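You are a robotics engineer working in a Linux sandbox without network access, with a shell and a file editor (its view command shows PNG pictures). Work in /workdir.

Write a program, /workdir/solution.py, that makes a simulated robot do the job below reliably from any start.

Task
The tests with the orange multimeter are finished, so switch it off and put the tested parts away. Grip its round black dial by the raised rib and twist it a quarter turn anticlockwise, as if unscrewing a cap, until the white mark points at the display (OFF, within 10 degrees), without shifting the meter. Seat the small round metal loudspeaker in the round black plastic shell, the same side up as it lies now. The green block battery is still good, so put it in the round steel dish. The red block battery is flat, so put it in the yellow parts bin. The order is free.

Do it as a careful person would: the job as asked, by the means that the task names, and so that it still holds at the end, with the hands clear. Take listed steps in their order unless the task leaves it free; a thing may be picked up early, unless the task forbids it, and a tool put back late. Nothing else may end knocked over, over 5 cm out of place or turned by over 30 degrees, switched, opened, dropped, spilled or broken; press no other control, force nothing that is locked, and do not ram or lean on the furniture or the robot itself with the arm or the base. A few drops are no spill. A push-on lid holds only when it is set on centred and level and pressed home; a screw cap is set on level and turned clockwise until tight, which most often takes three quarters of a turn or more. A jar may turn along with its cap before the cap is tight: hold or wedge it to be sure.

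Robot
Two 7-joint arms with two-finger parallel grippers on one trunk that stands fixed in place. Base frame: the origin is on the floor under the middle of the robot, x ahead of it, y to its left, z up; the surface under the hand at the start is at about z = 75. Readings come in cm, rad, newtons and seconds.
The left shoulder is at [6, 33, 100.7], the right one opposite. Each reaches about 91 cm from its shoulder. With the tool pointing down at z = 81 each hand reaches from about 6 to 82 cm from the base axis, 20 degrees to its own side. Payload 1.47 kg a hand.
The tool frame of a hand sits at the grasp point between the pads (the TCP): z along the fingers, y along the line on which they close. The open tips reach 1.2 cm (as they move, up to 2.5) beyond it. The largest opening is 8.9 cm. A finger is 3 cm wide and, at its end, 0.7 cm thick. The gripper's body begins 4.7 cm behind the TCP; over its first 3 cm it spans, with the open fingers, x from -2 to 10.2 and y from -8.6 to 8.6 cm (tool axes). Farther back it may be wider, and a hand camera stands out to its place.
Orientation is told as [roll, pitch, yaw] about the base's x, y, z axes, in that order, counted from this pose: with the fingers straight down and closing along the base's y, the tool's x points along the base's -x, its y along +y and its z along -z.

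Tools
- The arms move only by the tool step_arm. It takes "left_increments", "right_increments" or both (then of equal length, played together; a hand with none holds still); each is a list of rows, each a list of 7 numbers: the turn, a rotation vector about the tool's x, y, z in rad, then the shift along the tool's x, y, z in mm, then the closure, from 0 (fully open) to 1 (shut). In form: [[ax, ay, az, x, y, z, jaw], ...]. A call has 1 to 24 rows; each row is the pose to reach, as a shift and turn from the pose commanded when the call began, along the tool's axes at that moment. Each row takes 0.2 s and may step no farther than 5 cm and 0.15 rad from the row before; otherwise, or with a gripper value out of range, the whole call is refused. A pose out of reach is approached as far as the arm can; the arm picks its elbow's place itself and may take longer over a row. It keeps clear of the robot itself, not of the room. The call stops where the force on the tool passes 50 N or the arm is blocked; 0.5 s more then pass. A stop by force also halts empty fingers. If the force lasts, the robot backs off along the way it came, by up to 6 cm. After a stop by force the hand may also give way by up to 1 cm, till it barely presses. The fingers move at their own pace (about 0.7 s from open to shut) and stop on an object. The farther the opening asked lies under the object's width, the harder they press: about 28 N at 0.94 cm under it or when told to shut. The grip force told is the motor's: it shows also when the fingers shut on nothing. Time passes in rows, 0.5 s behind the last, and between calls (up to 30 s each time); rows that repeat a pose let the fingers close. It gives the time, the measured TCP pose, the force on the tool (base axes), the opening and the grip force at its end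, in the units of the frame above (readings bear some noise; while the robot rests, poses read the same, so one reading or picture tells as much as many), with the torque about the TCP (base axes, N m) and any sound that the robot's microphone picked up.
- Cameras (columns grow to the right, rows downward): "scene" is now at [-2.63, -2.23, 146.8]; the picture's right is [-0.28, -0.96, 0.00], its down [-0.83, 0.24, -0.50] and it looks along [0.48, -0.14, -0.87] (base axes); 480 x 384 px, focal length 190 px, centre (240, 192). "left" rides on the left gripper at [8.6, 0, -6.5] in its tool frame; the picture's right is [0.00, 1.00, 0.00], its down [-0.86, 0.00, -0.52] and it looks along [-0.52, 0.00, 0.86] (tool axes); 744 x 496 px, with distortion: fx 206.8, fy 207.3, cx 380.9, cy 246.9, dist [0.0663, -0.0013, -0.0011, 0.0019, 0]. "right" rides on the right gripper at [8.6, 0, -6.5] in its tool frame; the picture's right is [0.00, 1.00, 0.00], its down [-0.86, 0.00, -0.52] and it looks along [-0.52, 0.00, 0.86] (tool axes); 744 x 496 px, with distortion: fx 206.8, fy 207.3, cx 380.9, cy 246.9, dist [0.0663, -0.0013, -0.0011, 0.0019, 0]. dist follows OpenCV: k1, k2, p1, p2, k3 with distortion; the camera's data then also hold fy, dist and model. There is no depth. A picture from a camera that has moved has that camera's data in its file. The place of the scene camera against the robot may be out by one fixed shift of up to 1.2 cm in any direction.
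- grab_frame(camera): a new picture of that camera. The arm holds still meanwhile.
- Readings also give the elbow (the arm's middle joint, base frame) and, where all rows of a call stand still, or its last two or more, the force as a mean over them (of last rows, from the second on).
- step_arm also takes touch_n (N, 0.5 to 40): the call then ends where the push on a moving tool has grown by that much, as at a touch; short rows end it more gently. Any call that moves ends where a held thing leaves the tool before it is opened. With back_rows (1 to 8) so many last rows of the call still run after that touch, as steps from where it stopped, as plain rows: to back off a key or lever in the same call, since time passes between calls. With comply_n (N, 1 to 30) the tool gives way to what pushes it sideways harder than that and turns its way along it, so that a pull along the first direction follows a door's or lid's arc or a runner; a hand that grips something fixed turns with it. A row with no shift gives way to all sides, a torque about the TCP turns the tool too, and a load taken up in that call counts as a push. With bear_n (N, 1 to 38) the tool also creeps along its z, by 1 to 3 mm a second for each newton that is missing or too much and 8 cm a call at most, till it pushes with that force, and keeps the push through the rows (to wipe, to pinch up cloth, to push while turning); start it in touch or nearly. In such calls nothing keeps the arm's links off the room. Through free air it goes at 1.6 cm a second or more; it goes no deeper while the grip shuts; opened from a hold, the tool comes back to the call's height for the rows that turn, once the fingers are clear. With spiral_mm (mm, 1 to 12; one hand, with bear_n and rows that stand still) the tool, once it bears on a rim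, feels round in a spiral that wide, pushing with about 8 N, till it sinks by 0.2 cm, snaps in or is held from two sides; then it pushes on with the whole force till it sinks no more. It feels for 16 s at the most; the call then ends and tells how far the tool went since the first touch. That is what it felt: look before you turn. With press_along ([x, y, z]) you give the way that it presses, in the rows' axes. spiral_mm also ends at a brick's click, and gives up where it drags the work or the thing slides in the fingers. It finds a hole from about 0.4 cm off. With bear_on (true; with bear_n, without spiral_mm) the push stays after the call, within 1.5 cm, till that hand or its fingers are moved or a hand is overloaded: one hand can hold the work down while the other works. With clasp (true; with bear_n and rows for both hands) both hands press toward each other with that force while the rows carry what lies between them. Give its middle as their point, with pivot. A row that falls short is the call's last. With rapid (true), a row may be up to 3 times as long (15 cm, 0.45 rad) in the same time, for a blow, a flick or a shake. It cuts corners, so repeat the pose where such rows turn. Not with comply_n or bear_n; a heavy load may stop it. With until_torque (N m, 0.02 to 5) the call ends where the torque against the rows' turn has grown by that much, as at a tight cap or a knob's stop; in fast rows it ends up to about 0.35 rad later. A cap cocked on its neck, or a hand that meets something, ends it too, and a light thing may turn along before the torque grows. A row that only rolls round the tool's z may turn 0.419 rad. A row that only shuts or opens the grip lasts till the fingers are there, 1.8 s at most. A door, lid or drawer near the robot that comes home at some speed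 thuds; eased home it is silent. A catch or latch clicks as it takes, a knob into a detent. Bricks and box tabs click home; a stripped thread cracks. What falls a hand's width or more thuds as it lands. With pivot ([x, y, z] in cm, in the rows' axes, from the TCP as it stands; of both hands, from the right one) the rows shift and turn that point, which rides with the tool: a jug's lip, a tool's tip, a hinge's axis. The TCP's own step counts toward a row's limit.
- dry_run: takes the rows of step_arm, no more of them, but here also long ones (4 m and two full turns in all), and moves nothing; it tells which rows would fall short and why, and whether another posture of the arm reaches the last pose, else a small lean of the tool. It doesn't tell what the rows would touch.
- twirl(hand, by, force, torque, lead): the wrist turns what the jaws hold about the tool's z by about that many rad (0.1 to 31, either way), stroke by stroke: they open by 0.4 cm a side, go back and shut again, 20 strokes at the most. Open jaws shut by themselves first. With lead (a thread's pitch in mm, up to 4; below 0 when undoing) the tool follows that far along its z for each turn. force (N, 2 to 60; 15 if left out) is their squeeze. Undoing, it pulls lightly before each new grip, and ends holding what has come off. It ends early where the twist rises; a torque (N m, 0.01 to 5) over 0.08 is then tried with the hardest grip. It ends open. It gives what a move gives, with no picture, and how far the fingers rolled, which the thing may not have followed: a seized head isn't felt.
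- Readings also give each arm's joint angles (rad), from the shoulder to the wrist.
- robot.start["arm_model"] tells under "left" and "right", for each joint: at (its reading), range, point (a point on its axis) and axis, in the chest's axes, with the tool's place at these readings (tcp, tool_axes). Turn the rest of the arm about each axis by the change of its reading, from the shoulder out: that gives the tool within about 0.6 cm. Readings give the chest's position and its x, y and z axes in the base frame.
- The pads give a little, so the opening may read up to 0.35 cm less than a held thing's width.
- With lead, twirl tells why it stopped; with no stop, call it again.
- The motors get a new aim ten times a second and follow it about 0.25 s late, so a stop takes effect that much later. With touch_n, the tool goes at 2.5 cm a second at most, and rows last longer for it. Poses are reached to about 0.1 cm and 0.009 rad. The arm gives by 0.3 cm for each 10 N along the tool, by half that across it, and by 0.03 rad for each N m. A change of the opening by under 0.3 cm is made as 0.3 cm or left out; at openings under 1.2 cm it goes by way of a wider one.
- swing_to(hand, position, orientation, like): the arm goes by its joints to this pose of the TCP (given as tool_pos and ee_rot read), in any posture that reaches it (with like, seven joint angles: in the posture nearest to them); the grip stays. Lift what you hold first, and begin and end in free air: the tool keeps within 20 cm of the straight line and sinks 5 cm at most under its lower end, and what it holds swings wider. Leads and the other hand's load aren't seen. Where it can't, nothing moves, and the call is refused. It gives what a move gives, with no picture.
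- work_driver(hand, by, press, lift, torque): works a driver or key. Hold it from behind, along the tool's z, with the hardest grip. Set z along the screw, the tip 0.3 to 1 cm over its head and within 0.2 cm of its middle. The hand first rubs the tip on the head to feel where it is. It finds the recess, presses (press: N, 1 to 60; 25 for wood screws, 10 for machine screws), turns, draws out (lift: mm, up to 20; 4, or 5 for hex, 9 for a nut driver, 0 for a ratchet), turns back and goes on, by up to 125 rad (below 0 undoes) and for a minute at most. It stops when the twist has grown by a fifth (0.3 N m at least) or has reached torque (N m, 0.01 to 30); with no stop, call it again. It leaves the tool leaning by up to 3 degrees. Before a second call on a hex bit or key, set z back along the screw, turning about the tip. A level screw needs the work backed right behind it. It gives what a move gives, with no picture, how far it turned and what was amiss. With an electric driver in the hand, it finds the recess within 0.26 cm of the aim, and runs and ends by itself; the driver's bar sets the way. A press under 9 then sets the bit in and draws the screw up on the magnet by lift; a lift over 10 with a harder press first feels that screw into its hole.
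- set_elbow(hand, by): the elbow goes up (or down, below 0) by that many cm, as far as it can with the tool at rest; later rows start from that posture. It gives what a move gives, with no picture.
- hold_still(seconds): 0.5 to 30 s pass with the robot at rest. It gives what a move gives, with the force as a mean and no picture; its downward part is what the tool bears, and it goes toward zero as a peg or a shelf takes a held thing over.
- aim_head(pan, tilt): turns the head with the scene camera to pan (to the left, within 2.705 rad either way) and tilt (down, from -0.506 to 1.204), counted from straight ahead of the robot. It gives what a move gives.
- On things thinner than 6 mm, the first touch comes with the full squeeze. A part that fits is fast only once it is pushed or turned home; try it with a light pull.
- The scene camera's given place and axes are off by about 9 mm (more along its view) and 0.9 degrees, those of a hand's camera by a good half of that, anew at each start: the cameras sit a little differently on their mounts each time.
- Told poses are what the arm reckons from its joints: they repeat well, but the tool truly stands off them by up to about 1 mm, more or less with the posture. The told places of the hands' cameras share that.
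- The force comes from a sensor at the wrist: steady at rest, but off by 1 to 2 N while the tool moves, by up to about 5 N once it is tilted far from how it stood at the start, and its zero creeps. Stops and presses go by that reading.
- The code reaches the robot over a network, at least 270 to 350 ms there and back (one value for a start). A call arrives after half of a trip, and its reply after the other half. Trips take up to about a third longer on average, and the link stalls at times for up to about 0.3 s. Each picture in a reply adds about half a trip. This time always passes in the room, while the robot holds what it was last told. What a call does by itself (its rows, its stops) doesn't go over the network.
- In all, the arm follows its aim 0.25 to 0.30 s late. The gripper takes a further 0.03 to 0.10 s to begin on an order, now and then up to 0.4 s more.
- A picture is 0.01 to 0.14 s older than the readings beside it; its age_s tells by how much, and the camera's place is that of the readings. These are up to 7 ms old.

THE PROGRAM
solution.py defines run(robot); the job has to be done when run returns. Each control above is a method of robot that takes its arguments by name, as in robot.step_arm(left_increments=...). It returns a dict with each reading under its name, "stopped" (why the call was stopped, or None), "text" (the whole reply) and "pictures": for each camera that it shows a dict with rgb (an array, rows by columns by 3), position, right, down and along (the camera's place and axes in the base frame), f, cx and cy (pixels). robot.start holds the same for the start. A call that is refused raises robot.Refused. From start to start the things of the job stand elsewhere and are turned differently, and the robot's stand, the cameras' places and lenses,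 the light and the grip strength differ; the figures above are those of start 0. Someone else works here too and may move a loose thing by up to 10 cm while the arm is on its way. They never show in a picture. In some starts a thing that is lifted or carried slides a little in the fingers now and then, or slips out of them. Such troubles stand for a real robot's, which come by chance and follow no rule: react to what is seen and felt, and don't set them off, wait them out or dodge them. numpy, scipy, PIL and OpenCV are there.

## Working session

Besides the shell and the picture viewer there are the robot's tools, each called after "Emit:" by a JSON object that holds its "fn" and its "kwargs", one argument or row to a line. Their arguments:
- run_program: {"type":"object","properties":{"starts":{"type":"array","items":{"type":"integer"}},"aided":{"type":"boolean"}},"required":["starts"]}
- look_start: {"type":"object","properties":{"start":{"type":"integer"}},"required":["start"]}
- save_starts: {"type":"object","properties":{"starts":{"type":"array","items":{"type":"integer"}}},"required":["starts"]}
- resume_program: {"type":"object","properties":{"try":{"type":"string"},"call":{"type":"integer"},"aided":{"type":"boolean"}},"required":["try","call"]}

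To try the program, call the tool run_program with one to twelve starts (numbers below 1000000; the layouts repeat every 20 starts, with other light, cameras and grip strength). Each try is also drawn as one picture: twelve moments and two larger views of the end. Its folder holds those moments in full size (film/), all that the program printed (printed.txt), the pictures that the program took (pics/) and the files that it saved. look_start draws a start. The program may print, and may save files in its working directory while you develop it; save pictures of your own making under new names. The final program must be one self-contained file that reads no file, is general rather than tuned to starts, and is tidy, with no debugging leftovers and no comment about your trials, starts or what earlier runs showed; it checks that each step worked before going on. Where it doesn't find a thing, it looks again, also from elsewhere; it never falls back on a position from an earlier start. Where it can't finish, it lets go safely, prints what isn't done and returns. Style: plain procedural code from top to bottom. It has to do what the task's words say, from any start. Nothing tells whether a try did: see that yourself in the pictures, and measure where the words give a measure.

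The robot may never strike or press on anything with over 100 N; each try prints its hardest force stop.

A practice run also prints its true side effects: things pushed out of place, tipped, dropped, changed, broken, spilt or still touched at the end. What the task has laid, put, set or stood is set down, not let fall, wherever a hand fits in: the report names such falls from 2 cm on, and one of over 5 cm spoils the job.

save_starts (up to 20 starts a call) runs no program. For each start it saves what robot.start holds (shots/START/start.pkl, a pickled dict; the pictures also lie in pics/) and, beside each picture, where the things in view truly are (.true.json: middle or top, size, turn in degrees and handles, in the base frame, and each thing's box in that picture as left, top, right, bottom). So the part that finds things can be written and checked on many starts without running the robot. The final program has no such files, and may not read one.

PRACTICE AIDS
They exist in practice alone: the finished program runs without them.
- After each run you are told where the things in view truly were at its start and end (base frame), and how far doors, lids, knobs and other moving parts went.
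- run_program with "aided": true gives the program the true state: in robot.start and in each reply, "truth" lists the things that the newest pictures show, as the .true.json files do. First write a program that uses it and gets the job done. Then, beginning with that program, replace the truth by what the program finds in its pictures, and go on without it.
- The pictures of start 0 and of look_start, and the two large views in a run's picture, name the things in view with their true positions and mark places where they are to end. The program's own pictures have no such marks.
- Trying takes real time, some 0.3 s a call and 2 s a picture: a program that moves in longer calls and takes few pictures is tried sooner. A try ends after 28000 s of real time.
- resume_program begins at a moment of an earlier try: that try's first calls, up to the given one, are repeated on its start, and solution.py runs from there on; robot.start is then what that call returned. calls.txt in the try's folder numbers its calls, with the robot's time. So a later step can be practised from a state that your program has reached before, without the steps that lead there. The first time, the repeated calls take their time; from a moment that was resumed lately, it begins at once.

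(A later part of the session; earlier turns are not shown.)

Emit:
{"fn": "run_program", "kwargs": {
  "starts": [410001,523785,637246,748909,851330,962772,173493,284614]
}}

```text
start 410001: the program ran to its end; ended at 276 s after 167 calls; force stops 0; side effects: none; picture: runs/018_start410001/film.png
truly, at the start (base frame, cm): multimeter dial middle [34.5, 25.0, 78.4], turned to 90.0 degrees (shut 0.0, open 90.0); spare loudspeaker middle [58.8, -29.0, 75.9], turned -27.0 degrees; round speaker shell middle [51.0, -9.0, 75.8], turned -90.0 degrees; green nine volt battery middle [34.4, -25.4, 75.8], turned 103.0 degrees; screw dish top [38.4, -13.2, 76.4], turned -93.0 degrees; red nine volt battery middle [29.4, -29.5, 75.8], turned -98.0 degrees; scrap box top [42.1, -45.2, 75.4], turned -79.0 degrees; red probe middle [43.5, -0.5, 75.7], turned 8.0 degrees; black probe middle [45.0, 3.0, 75.7], turned 8.0 degrees; small motor middle [47.7, 9.6, 76.0], turned -122.0 degrees; cut mains lead middle [45.0, 10.2, 75.4]; steel parts dish middle [38.4, -13.2, 77.1], turned -93.0 degrees; charging plug middle [59.2, 4.0, 75.3], turned 10.0 degrees; red test lead middle [31.2, 4.4, 75.7]; parts bin middle [42.1, -45.2, 81.2], turned -79.0 degrees; black test lead middle [32.3, 9.3, 75.9]
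truly, at the end (base frame, cm): multimeter dial middle [34.6, 25.1, 78.4], turned to 0.0 degrees (shut 0.0, open 90.0); spare loudspeaker middle [51.0, -9.1, 76.8], turned 2.0 degrees; round speaker shell middle [51.0, -9.0, 75.8], turned -90.0 degrees; green nine volt battery middle [37.9, -13.0, 77.2], turned 133.0 degrees; screw dish top [38.4, -13.2, 76.4], turned -92.0 degrees; red nine volt battery middle [39.6, -45.8, 76.2], turned -169.0 degrees; scrap box top [42.1, -45.2, 75.4], turned -79.0 degrees; parts bin middle [42.1, -45.2, 81.3], turned -79.0 degrees; meter hold button middle [39.7, 25.0, 78.3], slid to -0.0 (shut 0.0, open 0.2); multimeter middle [35.6, 25.8, 77.0], turned -53.0 degrees; black lead plug middle [30.1, 20.0, 79.0], turned -53.0 degrees; red lead plug middle [31.2, 18.6, 79.0], turned -53.0 degrees; blue screwdriver middle [46.3, 37.9, 75.9], turned 174.0 degrees; charging port board middle [42.7, 19.5, 75.2], turned -108.0 degrees; power jack middle [38.1, 17.7, 75.4], turned -110.0 degrees; ribbon cable middle [50.0, 47.3, 76.9], its own corners [[47.0, 49.7, 76.2], [47.0, 45.1, 76.2], [51.5, 45.0, 78.8], [51.6, 49.6, 78.8]], 47% lying open
truly, parts that move: multimeter dial turns from 0 (shut) to 90 (open) degrees: 90 at the start, -1 to 90 on the way, 0 at the end; meter hold button slides from 0 (shut) to 2 (open) mm: -0 at the start, -0 to -0 on the way, -0 at the end; glue gun trigger slides from 0 (shut) to 11 (open) mm: -0 at the start, -0 to -0 on the way, -0 at the end; speaker key slides from 0 (shut) to 2 (open) mm: -0 at the start, -0 to -0 on the way, -0 at the end; hash key slides from 0 (shut) to 2 (open) mm: -0 at the start, -0 to -0 on the way, -0 at the end; redial key slides from 0 (shut) to 2 (open) mm: -0 at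 the start, -0 to -0 on the way, -0 at the end; zero key slides from 0 (shut) to 2 (open) mm: -0 at the start, -0 to -0 on the way, -0 at the end; nine key slides from 0 (shut) to 2 (open) mm: -0 at the start, -0 to -0 on the way, -0 at the end
The multimeter is off and the parts are put away.

start 523785: the program ran to its end; ended at 273 s after 166 calls; force stops 0; side effects: none; picture: runs/018_start523785/film.png
truly, at the start (base frame, cm): multimeter dial middle [39.5, 25.0, 78.4], turned to 90.0 degrees (shut 0.0, open 90.0); spare loudspeaker middle [55.5, -23.2, 75.9], turned 105.0 degrees; round speaker shell middle [53.4, -12.7, 75.8], turned -159.0 degrees; green nine volt battery middle [69.6, -23.3, 75.8], turned -144.0 degrees; screw dish top [39.5, -17.2, 76.4], turned -89.0 degrees; red nine volt battery middle [36.5, -29.1, 75.8], turned 157.0 degrees; scrap box top [53.0, -44.0, 75.4], turned -90.0 degrees; black probe middle [50.0, 3.0, 75.7], turned 8.0 degrees; red probe middle [48.5, -0.5, 75.7], turned 8.0 degrees; small motor middle [52.7, 9.6, 76.0], turned -122.0 degrees; cut mains lead middle [50.0, 10.2, 75.4]; black test lead middle [37.3, 9.3, 75.9]; red test lead middle [36.2, 4.4, 75.7]; roll of clear tape middle [40.0, 14.2, 75.9], turned -90.0 degrees; red lead plug middle [36.1, 18.5, 79.0], turned -53.0 degrees; power jack middle [43.1, 17.7, 75.4], turned -110.0 degrees
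truly, at the end (base frame, cm): multimeter dial middle [39.5, 25.0, 78.4], turned to -0.2 degrees (shut 0.0, open 90.0); spare loudspeaker middle [53.7, -12.9, 76.8], turned 116.0 degrees; round speaker shell middle [53.6, -12.9, 75.8], turned -159.0 degrees; green nine volt battery middle [39.5, -17.3, 77.2], turned -143.0 degrees; screw dish top [39.5, -17.2, 76.4], turned -89.0 degrees; red nine volt battery middle [50.3, -43.9, 76.2], turned -180.0 degrees; scrap box top [53.0, -44.0, 75.4], turned -90.0 degrees; parts bin middle [53.0, -44.0, 81.3], turned -90.0 degrees; black lead plug middle [35.0, 19.9, 79.0], turned -53.0 degrees; meter hold button middle [44.6, 24.9, 78.3], slid to -0.0 (shut 0.0, open 0.2); multimeter middle [40.5, 25.7, 77.0], turned -53.0 degrees; red lead plug middle [36.0, 18.5, 79.0], turned -53.0 degrees; small spray bottle trigger middle [82.0, -46.9, 93.0], turned to -0.0 degrees (shut 0.0, open 20.0); power jack middle [43.1, 17.7, 75.4], turned -110.0 degrees; charging port board middle [47.7, 19.5, 75.2], turned -108.0 degrees; roll of clear tape middle [40.0, 14.2, 75.9], turned -90.0 degrees
truly, parts that move: multimeter dial turns from 0 (shut) to 90 (open) degrees: 90 at the start, -0.5 to 90 on the way, -0.2 at the end; meter hold button slides from 0 (shut) to 2 (open) mm: -0 at the start, -0 to -0 on the way, -0 at the end; glue gun trigger slides from 0 (shut) to 11 (open) mm: -0 at the start, -0 to -0 on the way, -0 at the end; speaker key slides from 0 (shut) to 2 (open) mm: -0 at the start, -0 to -0 on the way, -0 at the end; hash key slides from 0 (shut) to 2 (open) mm: -0 at the start, -0 to -0 on the way, -0 at the end; small spray bottle trigger turns from 0 (shut) to 20 (open) degrees: -0 at the start, -0 to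 -0 on the way, -0 at the end
The multimeter is off and the parts are put away.

start 637246: the program ran to its end; ended at 282 s after 171 calls; force stops 0; side effects: none; picture: runs/018_start637246/film.png
truly, at the start (base frame, cm): multimeter dial middle [34.5, 25.0, 78.4], turned to 90.0 degrees (shut 0.0, open 90.0); spare loudspeaker middle [58.9, -30.8, 75.9], turned -83.0 degrees; round speaker shell middle [52.4, -14.3, 75.8], turned -89.0 degrees; green nine volt battery middle [42.4, -35.3, 75.8], turned 44.0 degrees; screw dish top [35.6, -17.7, 76.4], turned 176.0 degrees; red nine volt battery middle [49.4, -7.1, 75.8], turned -35.0 degrees; scrap box top [44.8, -48.3, 75.4], turned 92.0 degrees; black probe middle [45.0, 3.0, 75.7], turned 8.0 degrees; red probe middle [43.5, -0.5, 75.7], turned 8.0 degrees; small motor middle [47.7, 9.6, 76.0], turned -122.0 degrees; parts bin middle [44.8, -48.3, 81.2], turned 92.0 degrees; cut mains lead middle [45.0, 10.2, 75.4]; charging plug middle [59.2, 4.0, 75.3], turned 10.0 degrees; glue gun cord middle [51.8, 16.2, 75.7]; red test lead middle [31.2, 4.4, 75.7]; black test lead middle [32.3, 9.3, 75.9]
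truly, at the end (base frame, cm): multimeter dial middle [34.5, 25.0, 78.4], turned to -0.0 degrees (shut 0.0, open 90.0); spare loudspeaker middle [52.6, -14.2, 76.8], turned -52.0 degrees; round speaker shell middle [52.5, -14.2, 75.8], turned -89.0 degrees; green nine volt battery middle [35.9, -18.0, 77.2], turned 44.0 degrees; screw dish top [35.6, -17.7, 76.4], turned 176.0 degrees; red nine volt battery middle [43.8, -48.2, 76.2], turned 3.0 degrees; scrap box top [44.8, -48.3, 75.4], turned 92.0 degrees; parts bin middle [44.8, -48.3, 81.3], turned 92.0 degrees; meter hold button middle [39.6, 24.9, 78.3], slid to -0.0 (shut 0.0, open 0.2); multimeter middle [35.5, 25.7, 77.0], turned -53.0 degrees; black lead plug middle [30.0, 19.9, 79.0], turned -53.0 degrees; red lead plug middle [31.0, 18.5, 79.0], turned -53.0 degrees; blue screwdriver middle [46.3, 37.9, 75.9], turned 174.0 degrees; power jack middle [38.1, 17.7, 75.4], turned -110.0 degrees; charging port board middle [42.7, 19.5, 75.2], turned -108.0 degrees; ribbon cable middle [50.0, 47.3, 76.9], its own corners [[47.0, 49.7, 76.2], [47.0, 45.1, 76.2], [51.5, 45.0, 78.8], [51.6, 49.6, 78.8]], 47% lying open
truly, parts that move: multimeter dial turns from 0 (shut) to 90 (open) degrees: 90 at the start, -0.6 to 90 on the way, -0 at the end; meter hold button slides from 0 (shut) to 2 (open) mm: -0 at the start, -0 to -0 on the way, -0 at the end; glue gun trigger slides from 0 (shut) to 11 (open) mm: -0 at the start, -0 to -0 on the way, -0 at the end; speaker key slides from 0 (shut) to 2 (open) mm: -0 at the start, -0 to -0 on the way, -0 at the end; hash key slides from 0 (shut) to 2 (open) mm: -0 at the start, -0 to -0 on the way, -0 at the end; redial key slides from 0 (shut) to 2 (open) mm: -0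 at the start, -0 to -0 on the way, -0 at the end; zero key slides from 0 (shut) to 2 (open) mm: -0 at the start, -0 to -0 on the way, -0 at the end; nine key slides from 0 (shut) to 2 (open) mm: -0 at the start, -0 to -0 on the way, -0 at the end
The multimeter is off and the parts are put away.

start 748909: the program ran to its end; ended at 271 s after 171 calls; force stops 0; side effects: none; picture: runs/018_start748909/film.png
truly, at the start (base frame, cm): multimeter dial middle [29.5, 25.0, 78.4], turned to 90.0 degrees (shut 0.0, open 90.0); spare loudspeaker middle [52.1, -27.4, 75.9], turned 143.0 degrees; round speaker shell middle [46.4, -10.0, 75.8], turned 15.0 degrees; green nine volt battery middle [25.0, -33.2, 75.8], turned 13.0 degrees; screw dish top [32.4, -21.0, 76.4], turned 4.0 degrees; red nine volt battery middle [44.2, -23.3, 75.8], turned -133.0 degrees; scrap box top [43.0, -44.0, 75.4], turned -90.0 degrees; parts bin middle [43.0, -44.0, 81.2], turned -90.0 degrees; black probe middle [40.0, 3.0, 75.7], turned 8.0 degrees; red probe middle [38.5, -0.5, 75.7], turned 8.0 degrees; charging plug middle [54.2, 4.0, 75.3], turned 10.0 degrees; small motor middle [42.7, 9.6, 76.0], turned -122.0 degrees; phone charger middle [62.0, -5.4, 77.1], turned -70.0 degrees; cut mains lead middle [40.0, 10.2, 75.4]; small spray bottle trigger middle [72.0, -46.9, 93.0], turned to -0.0 degrees (shut 0.0, open 20.0); charging cable middle [57.4, -12.0, 75.2]
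truly, at the end (base frame, cm): multimeter dial middle [29.5, 25.1, 78.4], turned to 0.2 degrees (shut 0.0, open 90.0); spare loudspeaker middle [46.4, -10.2, 76.8], turned 173.0 degrees; round speaker shell middle [46.4, -10.1, 75.8], turned 15.0 degrees; green nine volt battery middle [32.4, -21.4, 77.2], turned 14.0 degrees; screw dish top [32.4, -21.0, 76.4], turned 4.0 degrees; red nine volt battery middle [40.3, -44.1, 76.2], turned 180.0 degrees; scrap box top [43.0, -44.0, 75.4], turned -90.0 degrees; parts bin middle [43.0, -44.0, 81.3], turned -90.0 degrees; meter hold button middle [34.6, 25.0, 78.3], slid to -0.0 (shut 0.0, open 0.2); multimeter middle [30.5, 25.8, 77.0], turned -53.0 degrees; blue screwdriver middle [41.3, 37.9, 75.9], turned 174.0 degrees; black lead plug middle [25.0, 20.0, 79.0], turned -53.0 degrees; red lead plug middle [26.1, 18.5, 79.0], turned -53.0 degrees; glue gun middle [49.2, 25.0, 76.5], turned -68.0 degrees; ribbon cable middle [45.0, 47.3, 76.9], its own corners [[42.1, 49.7, 76.2], [42.0, 45.1, 76.2], [46.6, 45.0, 78.8], [46.6, 49.6, 78.8]], 47% lying open; glue gun trigger middle [49.5, 25.9, 76.5], slid to -0.0 (shut 0.0, open 1.1)
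truly, parts that move: multimeter dial turns from 0 (shut) to 90 (open) degrees: 90 at the start, -0.6 to 90 on the way, 0.2 at the end; small spray bottle trigger turns from 0 (shut) to 20 (open) degrees: -0 at the start, -0 to -0 on the way, -0 at the end; meter hold button slides from 0 (shut) to 2 (open) mm: -0 at the start, -0 to -0 on the way, -0 at the end; glue gun trigger slides from 0 (shut) to 11 (open) mm: -0 at the start, -0 to -0 on the way, -0 at the end; speaker key slides from 0 (shut) to 2 (open) mm: -0 at the start, -0 to -0 on the way, -0 at the end; redial key slides from 0 (shut) to 2 (open) mm: -0 at the start, -0 to -0 on the way, -0 at the end; pause key slides from 0 (shut) to 2 (open) mm: -0 at the start, -0 to -0 on the way, -0 at the end; nine key slides from 0 (shut) to 2 (open) mm: -0 at the start, -0 to -0 on the way, -0 at the end
The multimeter is off and the parts are put away.

start 851330: the program ran to its end; ended at 283 s after 174 calls; force stops 0; side effects: none; picture: runs/018_start851330/film.png
truly, at the start (base frame, cm): multimeter dial middle [39.5, 25.0, 78.4], turned to 90.0 degrees (shut 0.0, open 90.0); spare loudspeaker middle [56.7, -23.7, 75.9], turned -37.0 degrees; round speaker shell middle [56.8, -10.4, 75.8], turned 170.0 degrees; green nine volt battery middle [50.5, -33.8, 75.8], turned 133.0 degrees; screw dish top [40.6, -15.5, 76.4], turned 61.0 degrees; red nine volt battery middle [38.8, -29.7, 75.8], turned 128.0 degrees; scrap box top [53.6, -46.5, 75.4], turned 94.0 degrees; parts bin middle [53.6, -46.5, 81.2], turned 94.0 degrees; red probe middle [48.5, -0.5, 75.7], turned 8.0 degrees; black probe middle [50.0, 3.0, 75.7], turned 8.0 degrees; small motor middle [52.7, 9.6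, 76.0], turned -122.0 degrees; red test lead middle [36.2, 4.4, 75.7]; cut mains lead middle [50.0, 10.2, 75.4]; black test lead middle [37.3, 9.3, 75.9]; red lead plug middle [36.1, 18.5, 79.0], turned -53.0 degrees; roll of clear tape middle [40.0, 14.2, 75.9], turned -90.0 degrees
truly, at the end (base frame, cm): multimeter dial middle [39.5, 25.0, 78.4], turned to 0.0 degrees (shut 0.0, open 90.0); spare loudspeaker middle [56.8, -10.5, 76.8], turned -21.0 degrees; round speaker shell middle [56.8, -10.5, 75.8], turned 171.0 degrees; green nine volt battery middle [40.5, -15.7, 77.2], turned 57.0 degrees; screw dish top [40.6, -15.5, 76.4], turned 61.0 degrees; red nine volt battery middle [53.0, -46.5, 76.2], turned 4.0 degrees; scrap box top [53.6, -46.5, 75.4], turned 94.0 degrees; parts bin middle [53.6, -46.5, 81.3], turned 94.0 degrees; black lead plug middle [35.0, 19.9, 79.0], turned -53.0 degrees; meter hold button middle [44.6, 24.9, 78.3], slid to -0.0 (shut 0.0, open 0.2); multimeter middle [40.5, 25.7, 77.0], turned -53.0 degrees; red lead plug middle [36.0, 18.4, 79.0], turned -53.0 degrees; small spray bottle trigger middle [82.0, -46.9, 93.0], turned to -0.0 degrees (shut 0.0, open 20.0); power jack middle [43.1, 17.7, 75.4], turned -110.0 degrees; charging port board middle [47.7, 19.5, 75.2], turned -108.0 degrees; roll of clear tape middle [40.0, 14.2, 75.9], turned -90.0 degrees
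truly, parts that move: multimeter dial turns from 0 (shut) to 90 (open) degrees: 90 at the start, -0.7 to 90 on the way, 0 at the end; meter hold button slides from 0 (shut) to 2 (open) mm: -0 at the start, -0 to -0 on the way, -0 at the end; glue gun trigger slides from 0 (shut) to 11 (open) mm: -0 at the start, -0 to -0 on the way, -0 at the end; speaker key slides from 0 (shut) to 2 (open) mm: -0 at the start, -0 to -0 on the way, -0 at the end; hash key slides from 0 (shut) to 2 (open) mm: -0 at the start, -0 to -0 on the way, -0 at the end; small spray bottle trigger turns from 0 (shut) to 20 (open) degrees: -0 at the start, -0 to -0 on the way, -0 at the end
The multimeter is off and the parts are put away.

start 962772: the program ran to its end; ended at 281 s after 175 calls; force stops 0; side effects: none; picture: runs/018_start962772/film.png
truly, at the start (base frame, cm): multimeter dial middle [34.5, 30.0, 78.4], turned to 90.0 degrees (shut 0.0, open 90.0); spare loudspeaker middle [56.4, -24.7, 75.9], turned -107.0 degrees; round speaker shell middle [51.0, -4.0, 75.8], turned -90.0 degrees; green nine volt battery middle [30.9, -35.4, 75.8], turned 126.0 degrees; screw dish top [38.0, -12.0, 76.4], turned -90.0 degrees; red nine volt battery middle [43.3, -27.3, 75.8], turned 45.0 degrees; scrap box top [48.0, -39.0, 75.4], turned -90.0 degrees; parts bin middle [48.0, -39.0, 81.2], turned -90.0 degrees; red probe middle [43.5, 4.5, 75.7], turned 8.0 degrees; black probe middle [45.0, 8.0, 75.7], turned 8.0 degrees; red test lead middle [31.2, 9.4, 75.7]; black test lead middle [32.3, 14.3, 75.9]; steel parts dish middle [38.0, -12.0, 77.1], turned -90.0 degrees; small motor middle [47.7, 14.6, 76.0], turned -122.0 degrees; cut mains lead middle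 [45.0, 15.2, 75.4]; roll of clear tape middle [35.0, 19.2, 75.9], turned -90.0 degrees
truly, at the end (base frame, cm): multimeter dial middle [34.5, 30.0, 78.4], turned to -0.1 degrees (shut 0.0, open 90.0); spare loudspeaker middle [51.2, -3.9, 76.8], turned -110.0 degrees; round speaker shell middle [51.2, -3.9, 75.8], turned -90.0 degrees; green nine volt battery middle [37.8, -12.4, 77.2], turned -84.0 degrees; screw dish top [38.0, -12.0, 76.4], turned -90.0 degrees; red nine volt battery middle [45.5, -39.1, 76.2], turned -3.0 degrees; scrap box top [48.0, -39.0, 75.4], turned -90.0 degrees; parts bin middle [48.0, -39.0, 81.3], turned -90.0 degrees; meter hold button middle [39.6, 29.9, 78.3], slid to -0.0 (shut 0.0, open 0.2); black lead plug middle [30.0, 24.9, 79.0], turned -53.0 degrees; multimeter middle [35.5, 30.7, 77.0], turned -53.0 degrees; red lead plug middle [31.1, 23.4, 79.0], turned -53.0 degrees; power jack middle [38.1, 22.7, 75.4], turned -110.0 degrees; charging port board middle [42.7, 24.5, 75.2], turned -108.0 degrees; roll of clear tape middle [35.0, 19.2, 75.9], turned -90.0 degrees; blue screwdriver middle [46.3, 42.9, 75.9], turned 174.0 degrees
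truly, parts that move: multimeter dial turns from 0 (shut) to 90 (open) degrees: 90 at the start, -0.9 to 90 on the way, -0.1 at the end; meter hold button slides from 0 (shut) to 2 (open) mm: -0 at the start, -0 to -0 on the way, -0 at the end; speaker key slides from 0 (shut) to 2 (open) mm: -0 at the start, -0 to -0 on the way, -0 at the end; small spray bottle trigger turns from 0 (shut) to 20 (open) degrees: -0 at the start, -0 to -0 on the way, -0 at the end
The multimeter is off and the parts are put away.

start 173493: the program ran to its end; ended at 273 s after 164 calls; force stops 0; side effects: none; picture: runs/018_start173493/film.png
truly, at the start (base frame, cm): multimeter dial middle [29.5, 25.0, 78.4], turned to 90.0 degrees (shut 0.0, open 90.0); spare loudspeaker middle [52.8, -27.0, 75.9], turned -79.0 degrees; round speaker shell middle [46.0, -9.0, 75.8], turned -90.0 degrees; green nine volt battery middle [26.0, -38.9, 75.8], turned 128.0 degrees; screw dish top [31.0, -18.6, 76.4], turned -43.0 degrees; red nine volt battery middle [46.9, -18.9, 75.8], turned -87.0 degrees; scrap box top [46.6, -42.4, 75.4], turned 90.0 degrees; parts bin middle [46.6, -42.4, 81.2], turned 90.0 degrees; charging plug middle [54.2, 4.0, 75.3], turned 10.0 degrees; phone charger middle [62.0, -5.4, 77.1], turned -70.0 degrees; small motor middle [42.7, 9.6, 76.0], turned -122.0 degrees; charging cable middle [57.4, -12.0, 75.2]; black probe middle [40.0, 3.0, 75.7], turned 8.0 degrees; small spray bottle trigger middle [72.0, -46.9, 93.0], turned to -0.0 degrees (shut 0.0, open 20.0); glue gun cord middle [46.8, 16.2, 75.7]; red probe middle [38.5, -0.5, 75.7], turned 8.0 degrees
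truly, at the end (base frame, cm): multimeter dial middle [29.5, 24.9, 78.4], turned to 0.2 degrees (shut 0.0, open 90.0); spare loudspeaker middle [46.1, -9.0, 76.8], turned -48.0 degrees; round speaker shell middle [46.1, -9.0, 75.8], turned -90.0 degrees; green nine volt battery middle [31.0, -18.9, 77.2], turned 54.0 degrees; screw dish top [31.0, -18.6, 76.4], turned -43.0 degrees; red nine volt battery middle [46.3, -42.5, 76.2], turned -180.0 degrees; scrap box top [46.6, -42.4, 75.4], turned 90.0 degrees; parts bin middle [46.6, -42.4, 81.3], turned 90.0 degrees; meter hold button middle [34.6, 24.8, 78.3], slid to -0.0 (shut 0.0, open 0.2); multimeter middle [30.5, 25.6, 77.0], turned -53.0 degrees; small spray bottle trigger middle [72.0, -46.9, 93.0], turned to -0.0 degrees (shut 0.0, open 20.0); blue screwdriver middle [41.3, 37.9, 75.9], turned 174.0 degrees; black lead plug middle [24.9, 19.8, 79.0], turned -53.0 degrees; red lead plug middle [26.0, 18.4, 79.0], turned -53.0 degrees; glue gun middle [49.2, 25.0, 76.5], turned -68.0 degrees; ribbon cable middle [45.0, 47.3, 76.9], its own corners [[42.1, 49.7, 76.2], [42.0, 45.1, 76.2], [46.6, 45.0, 78.8], [46.6, 49.6, 78.8]], 47% lying open
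truly, parts that move: multimeter dial turns from 0 (shut) to 90 (open) degrees: 90 at the start, -0.8 to 90 on the way, 0.2 at the end; small spray bottle trigger turns from 0 (shut) to 20 (open) degrees: -0 at the start, -0 to -0 on the way, -0 at the end; glue gun trigger slides from 0 (shut) to 11 (open) mm: -0 at the start, -0 to -0 on the way, -0 at the end; speaker key slides from 0 (shut) to 2 (open) mm: -0 at the start, -0 to -0 on the way, -0 at the end; meter hold button slides from 0 (shut) to 2 (open) mm: -0 at the start, -0 to -0 on the way, -0 at the end; redial key slides from 0 (shut) to 2 (open) mm: -0 at the start, -0 to -0 on the way, -0 at the end; pause key slides from 0 (shut) to 2 (open) mm: -0 at the start, -0 to -0 on the way, -0 at the end; nine key slides from 0 (shut) to 2 (open) mm: -0 at the start, -0 to -0 on the way, -0 at the end
The multimeter is off and the parts are put away.

start 284614: the program ran to its end; ended at 270 s after 169 calls; force stops 0; side effects: none; picture: runs/018_start284614/film.png
truly, at the start (base frame, cm): multimeter dial middle [39.5, 25.0, 78.4], turned to 90.0 degrees (shut 0.0, open 90.0); spare loudspeaker middle [64.8, -32.1, 75.9], turned 90.0 degrees; round speaker shell middle [56.0, -9.0, 75.8], turned -90.0 degrees; green nine volt battery middle [50.2, -30.5, 75.8], turned -110.0 degrees; screw dish top [43.0, -17.0, 76.4], turned -90.0 degrees; red nine volt battery middle [65.1, -23.1, 75.8], turned 118.0 degrees; scrap box top [49.4, -44.8, 75.4], turned 85.0 degrees; parts bin middle [49.4, -44.8, 81.2], turned 85.0 degrees; red test lead middle [36.2, 4.4, 75.7]; red lead plug middle [36.1, 18.5, 79.0], turned -53.0 degrees; black test lead middle [37.3, 9.3, 75.9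]; black lead plug middle [35.0, 19.9, 79.0], turned -53.0 degrees; roll of clear tape middle [39.9, 14.2, 75.9], turned -90.0 degrees; red probe middle [48.5, -0.5, 75.7], turned 8.0 degrees; black probe middle [50.0, 3.0, 75.7], turned 8.0 degrees; cut mains lead middle [50.0, 10.2, 75.4]
truly, at the end (base frame, cm): multimeter dial middle [39.6, 25.1, 78.4], turned to 0.0 degrees (shut 0.0, open 90.0); spare loudspeaker middle [56.1, -8.9, 76.8], turned 95.0 degrees; round speaker shell middle [56.0, -8.9, 75.8], turned -90.0 degrees; green nine volt battery middle [43.2, -16.6, 77.2], turned -126.0 degrees; screw dish top [43.0, -17.0, 76.4], turned -90.0 degrees; red nine volt battery middle [48.4, -44.7, 76.2], turned -6.0 degrees; scrap box top [49.4, -44.8, 75.4], turned 85.0 degrees; parts bin middle [49.4, -44.8, 81.3], turned 85.0 degrees; black lead plug middle [35.1, 19.9, 79.0], turned -53.0 degrees; meter hold button middle [44.6, 25.0, 78.3], slid to -0.0 (shut 0.0, open 0.2); multimeter middle [40.5, 25.8, 77.0], turned -53.0 degrees; red lead plug middle [36.2, 18.5, 79.0], turned -53.0 degrees; power jack middle [43.1, 17.7, 75.4], turned -110.0 degrees; charging port board middle [47.7, 19.5, 75.2], turned -108.0 degrees; roll of clear tape middle [39.9, 14.2, 75.9], turned -90.0 degrees; blue screwdriver middle [51.3, 37.9, 75.9], turned 174.0 degrees
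truly, parts that move: multimeter dial turns from 0 (shut) to 90 (open) degrees: 90 at the start, -0.8 to 90 on the way, 0 at the end; meter hold button slides from 0 (shut) to 2 (open) mm: -0 at the start, -0 to -0 on the way, -0 at the end; glue gun trigger slides from 0 (shut) to 11 (open) mm: -0 at the start, -0 to -0 on the way, -0 at the end; speaker key slides from 0 (shut) to 2 (open) mm: -0 at the start, -0 to -0 on the way, -0 at the end; hash key slides from 0 (shut) to 2 (open) mm: -0 at the start, -0 to -0 on the way, -0 at the end
The multimeter is off and the parts are put away.
```

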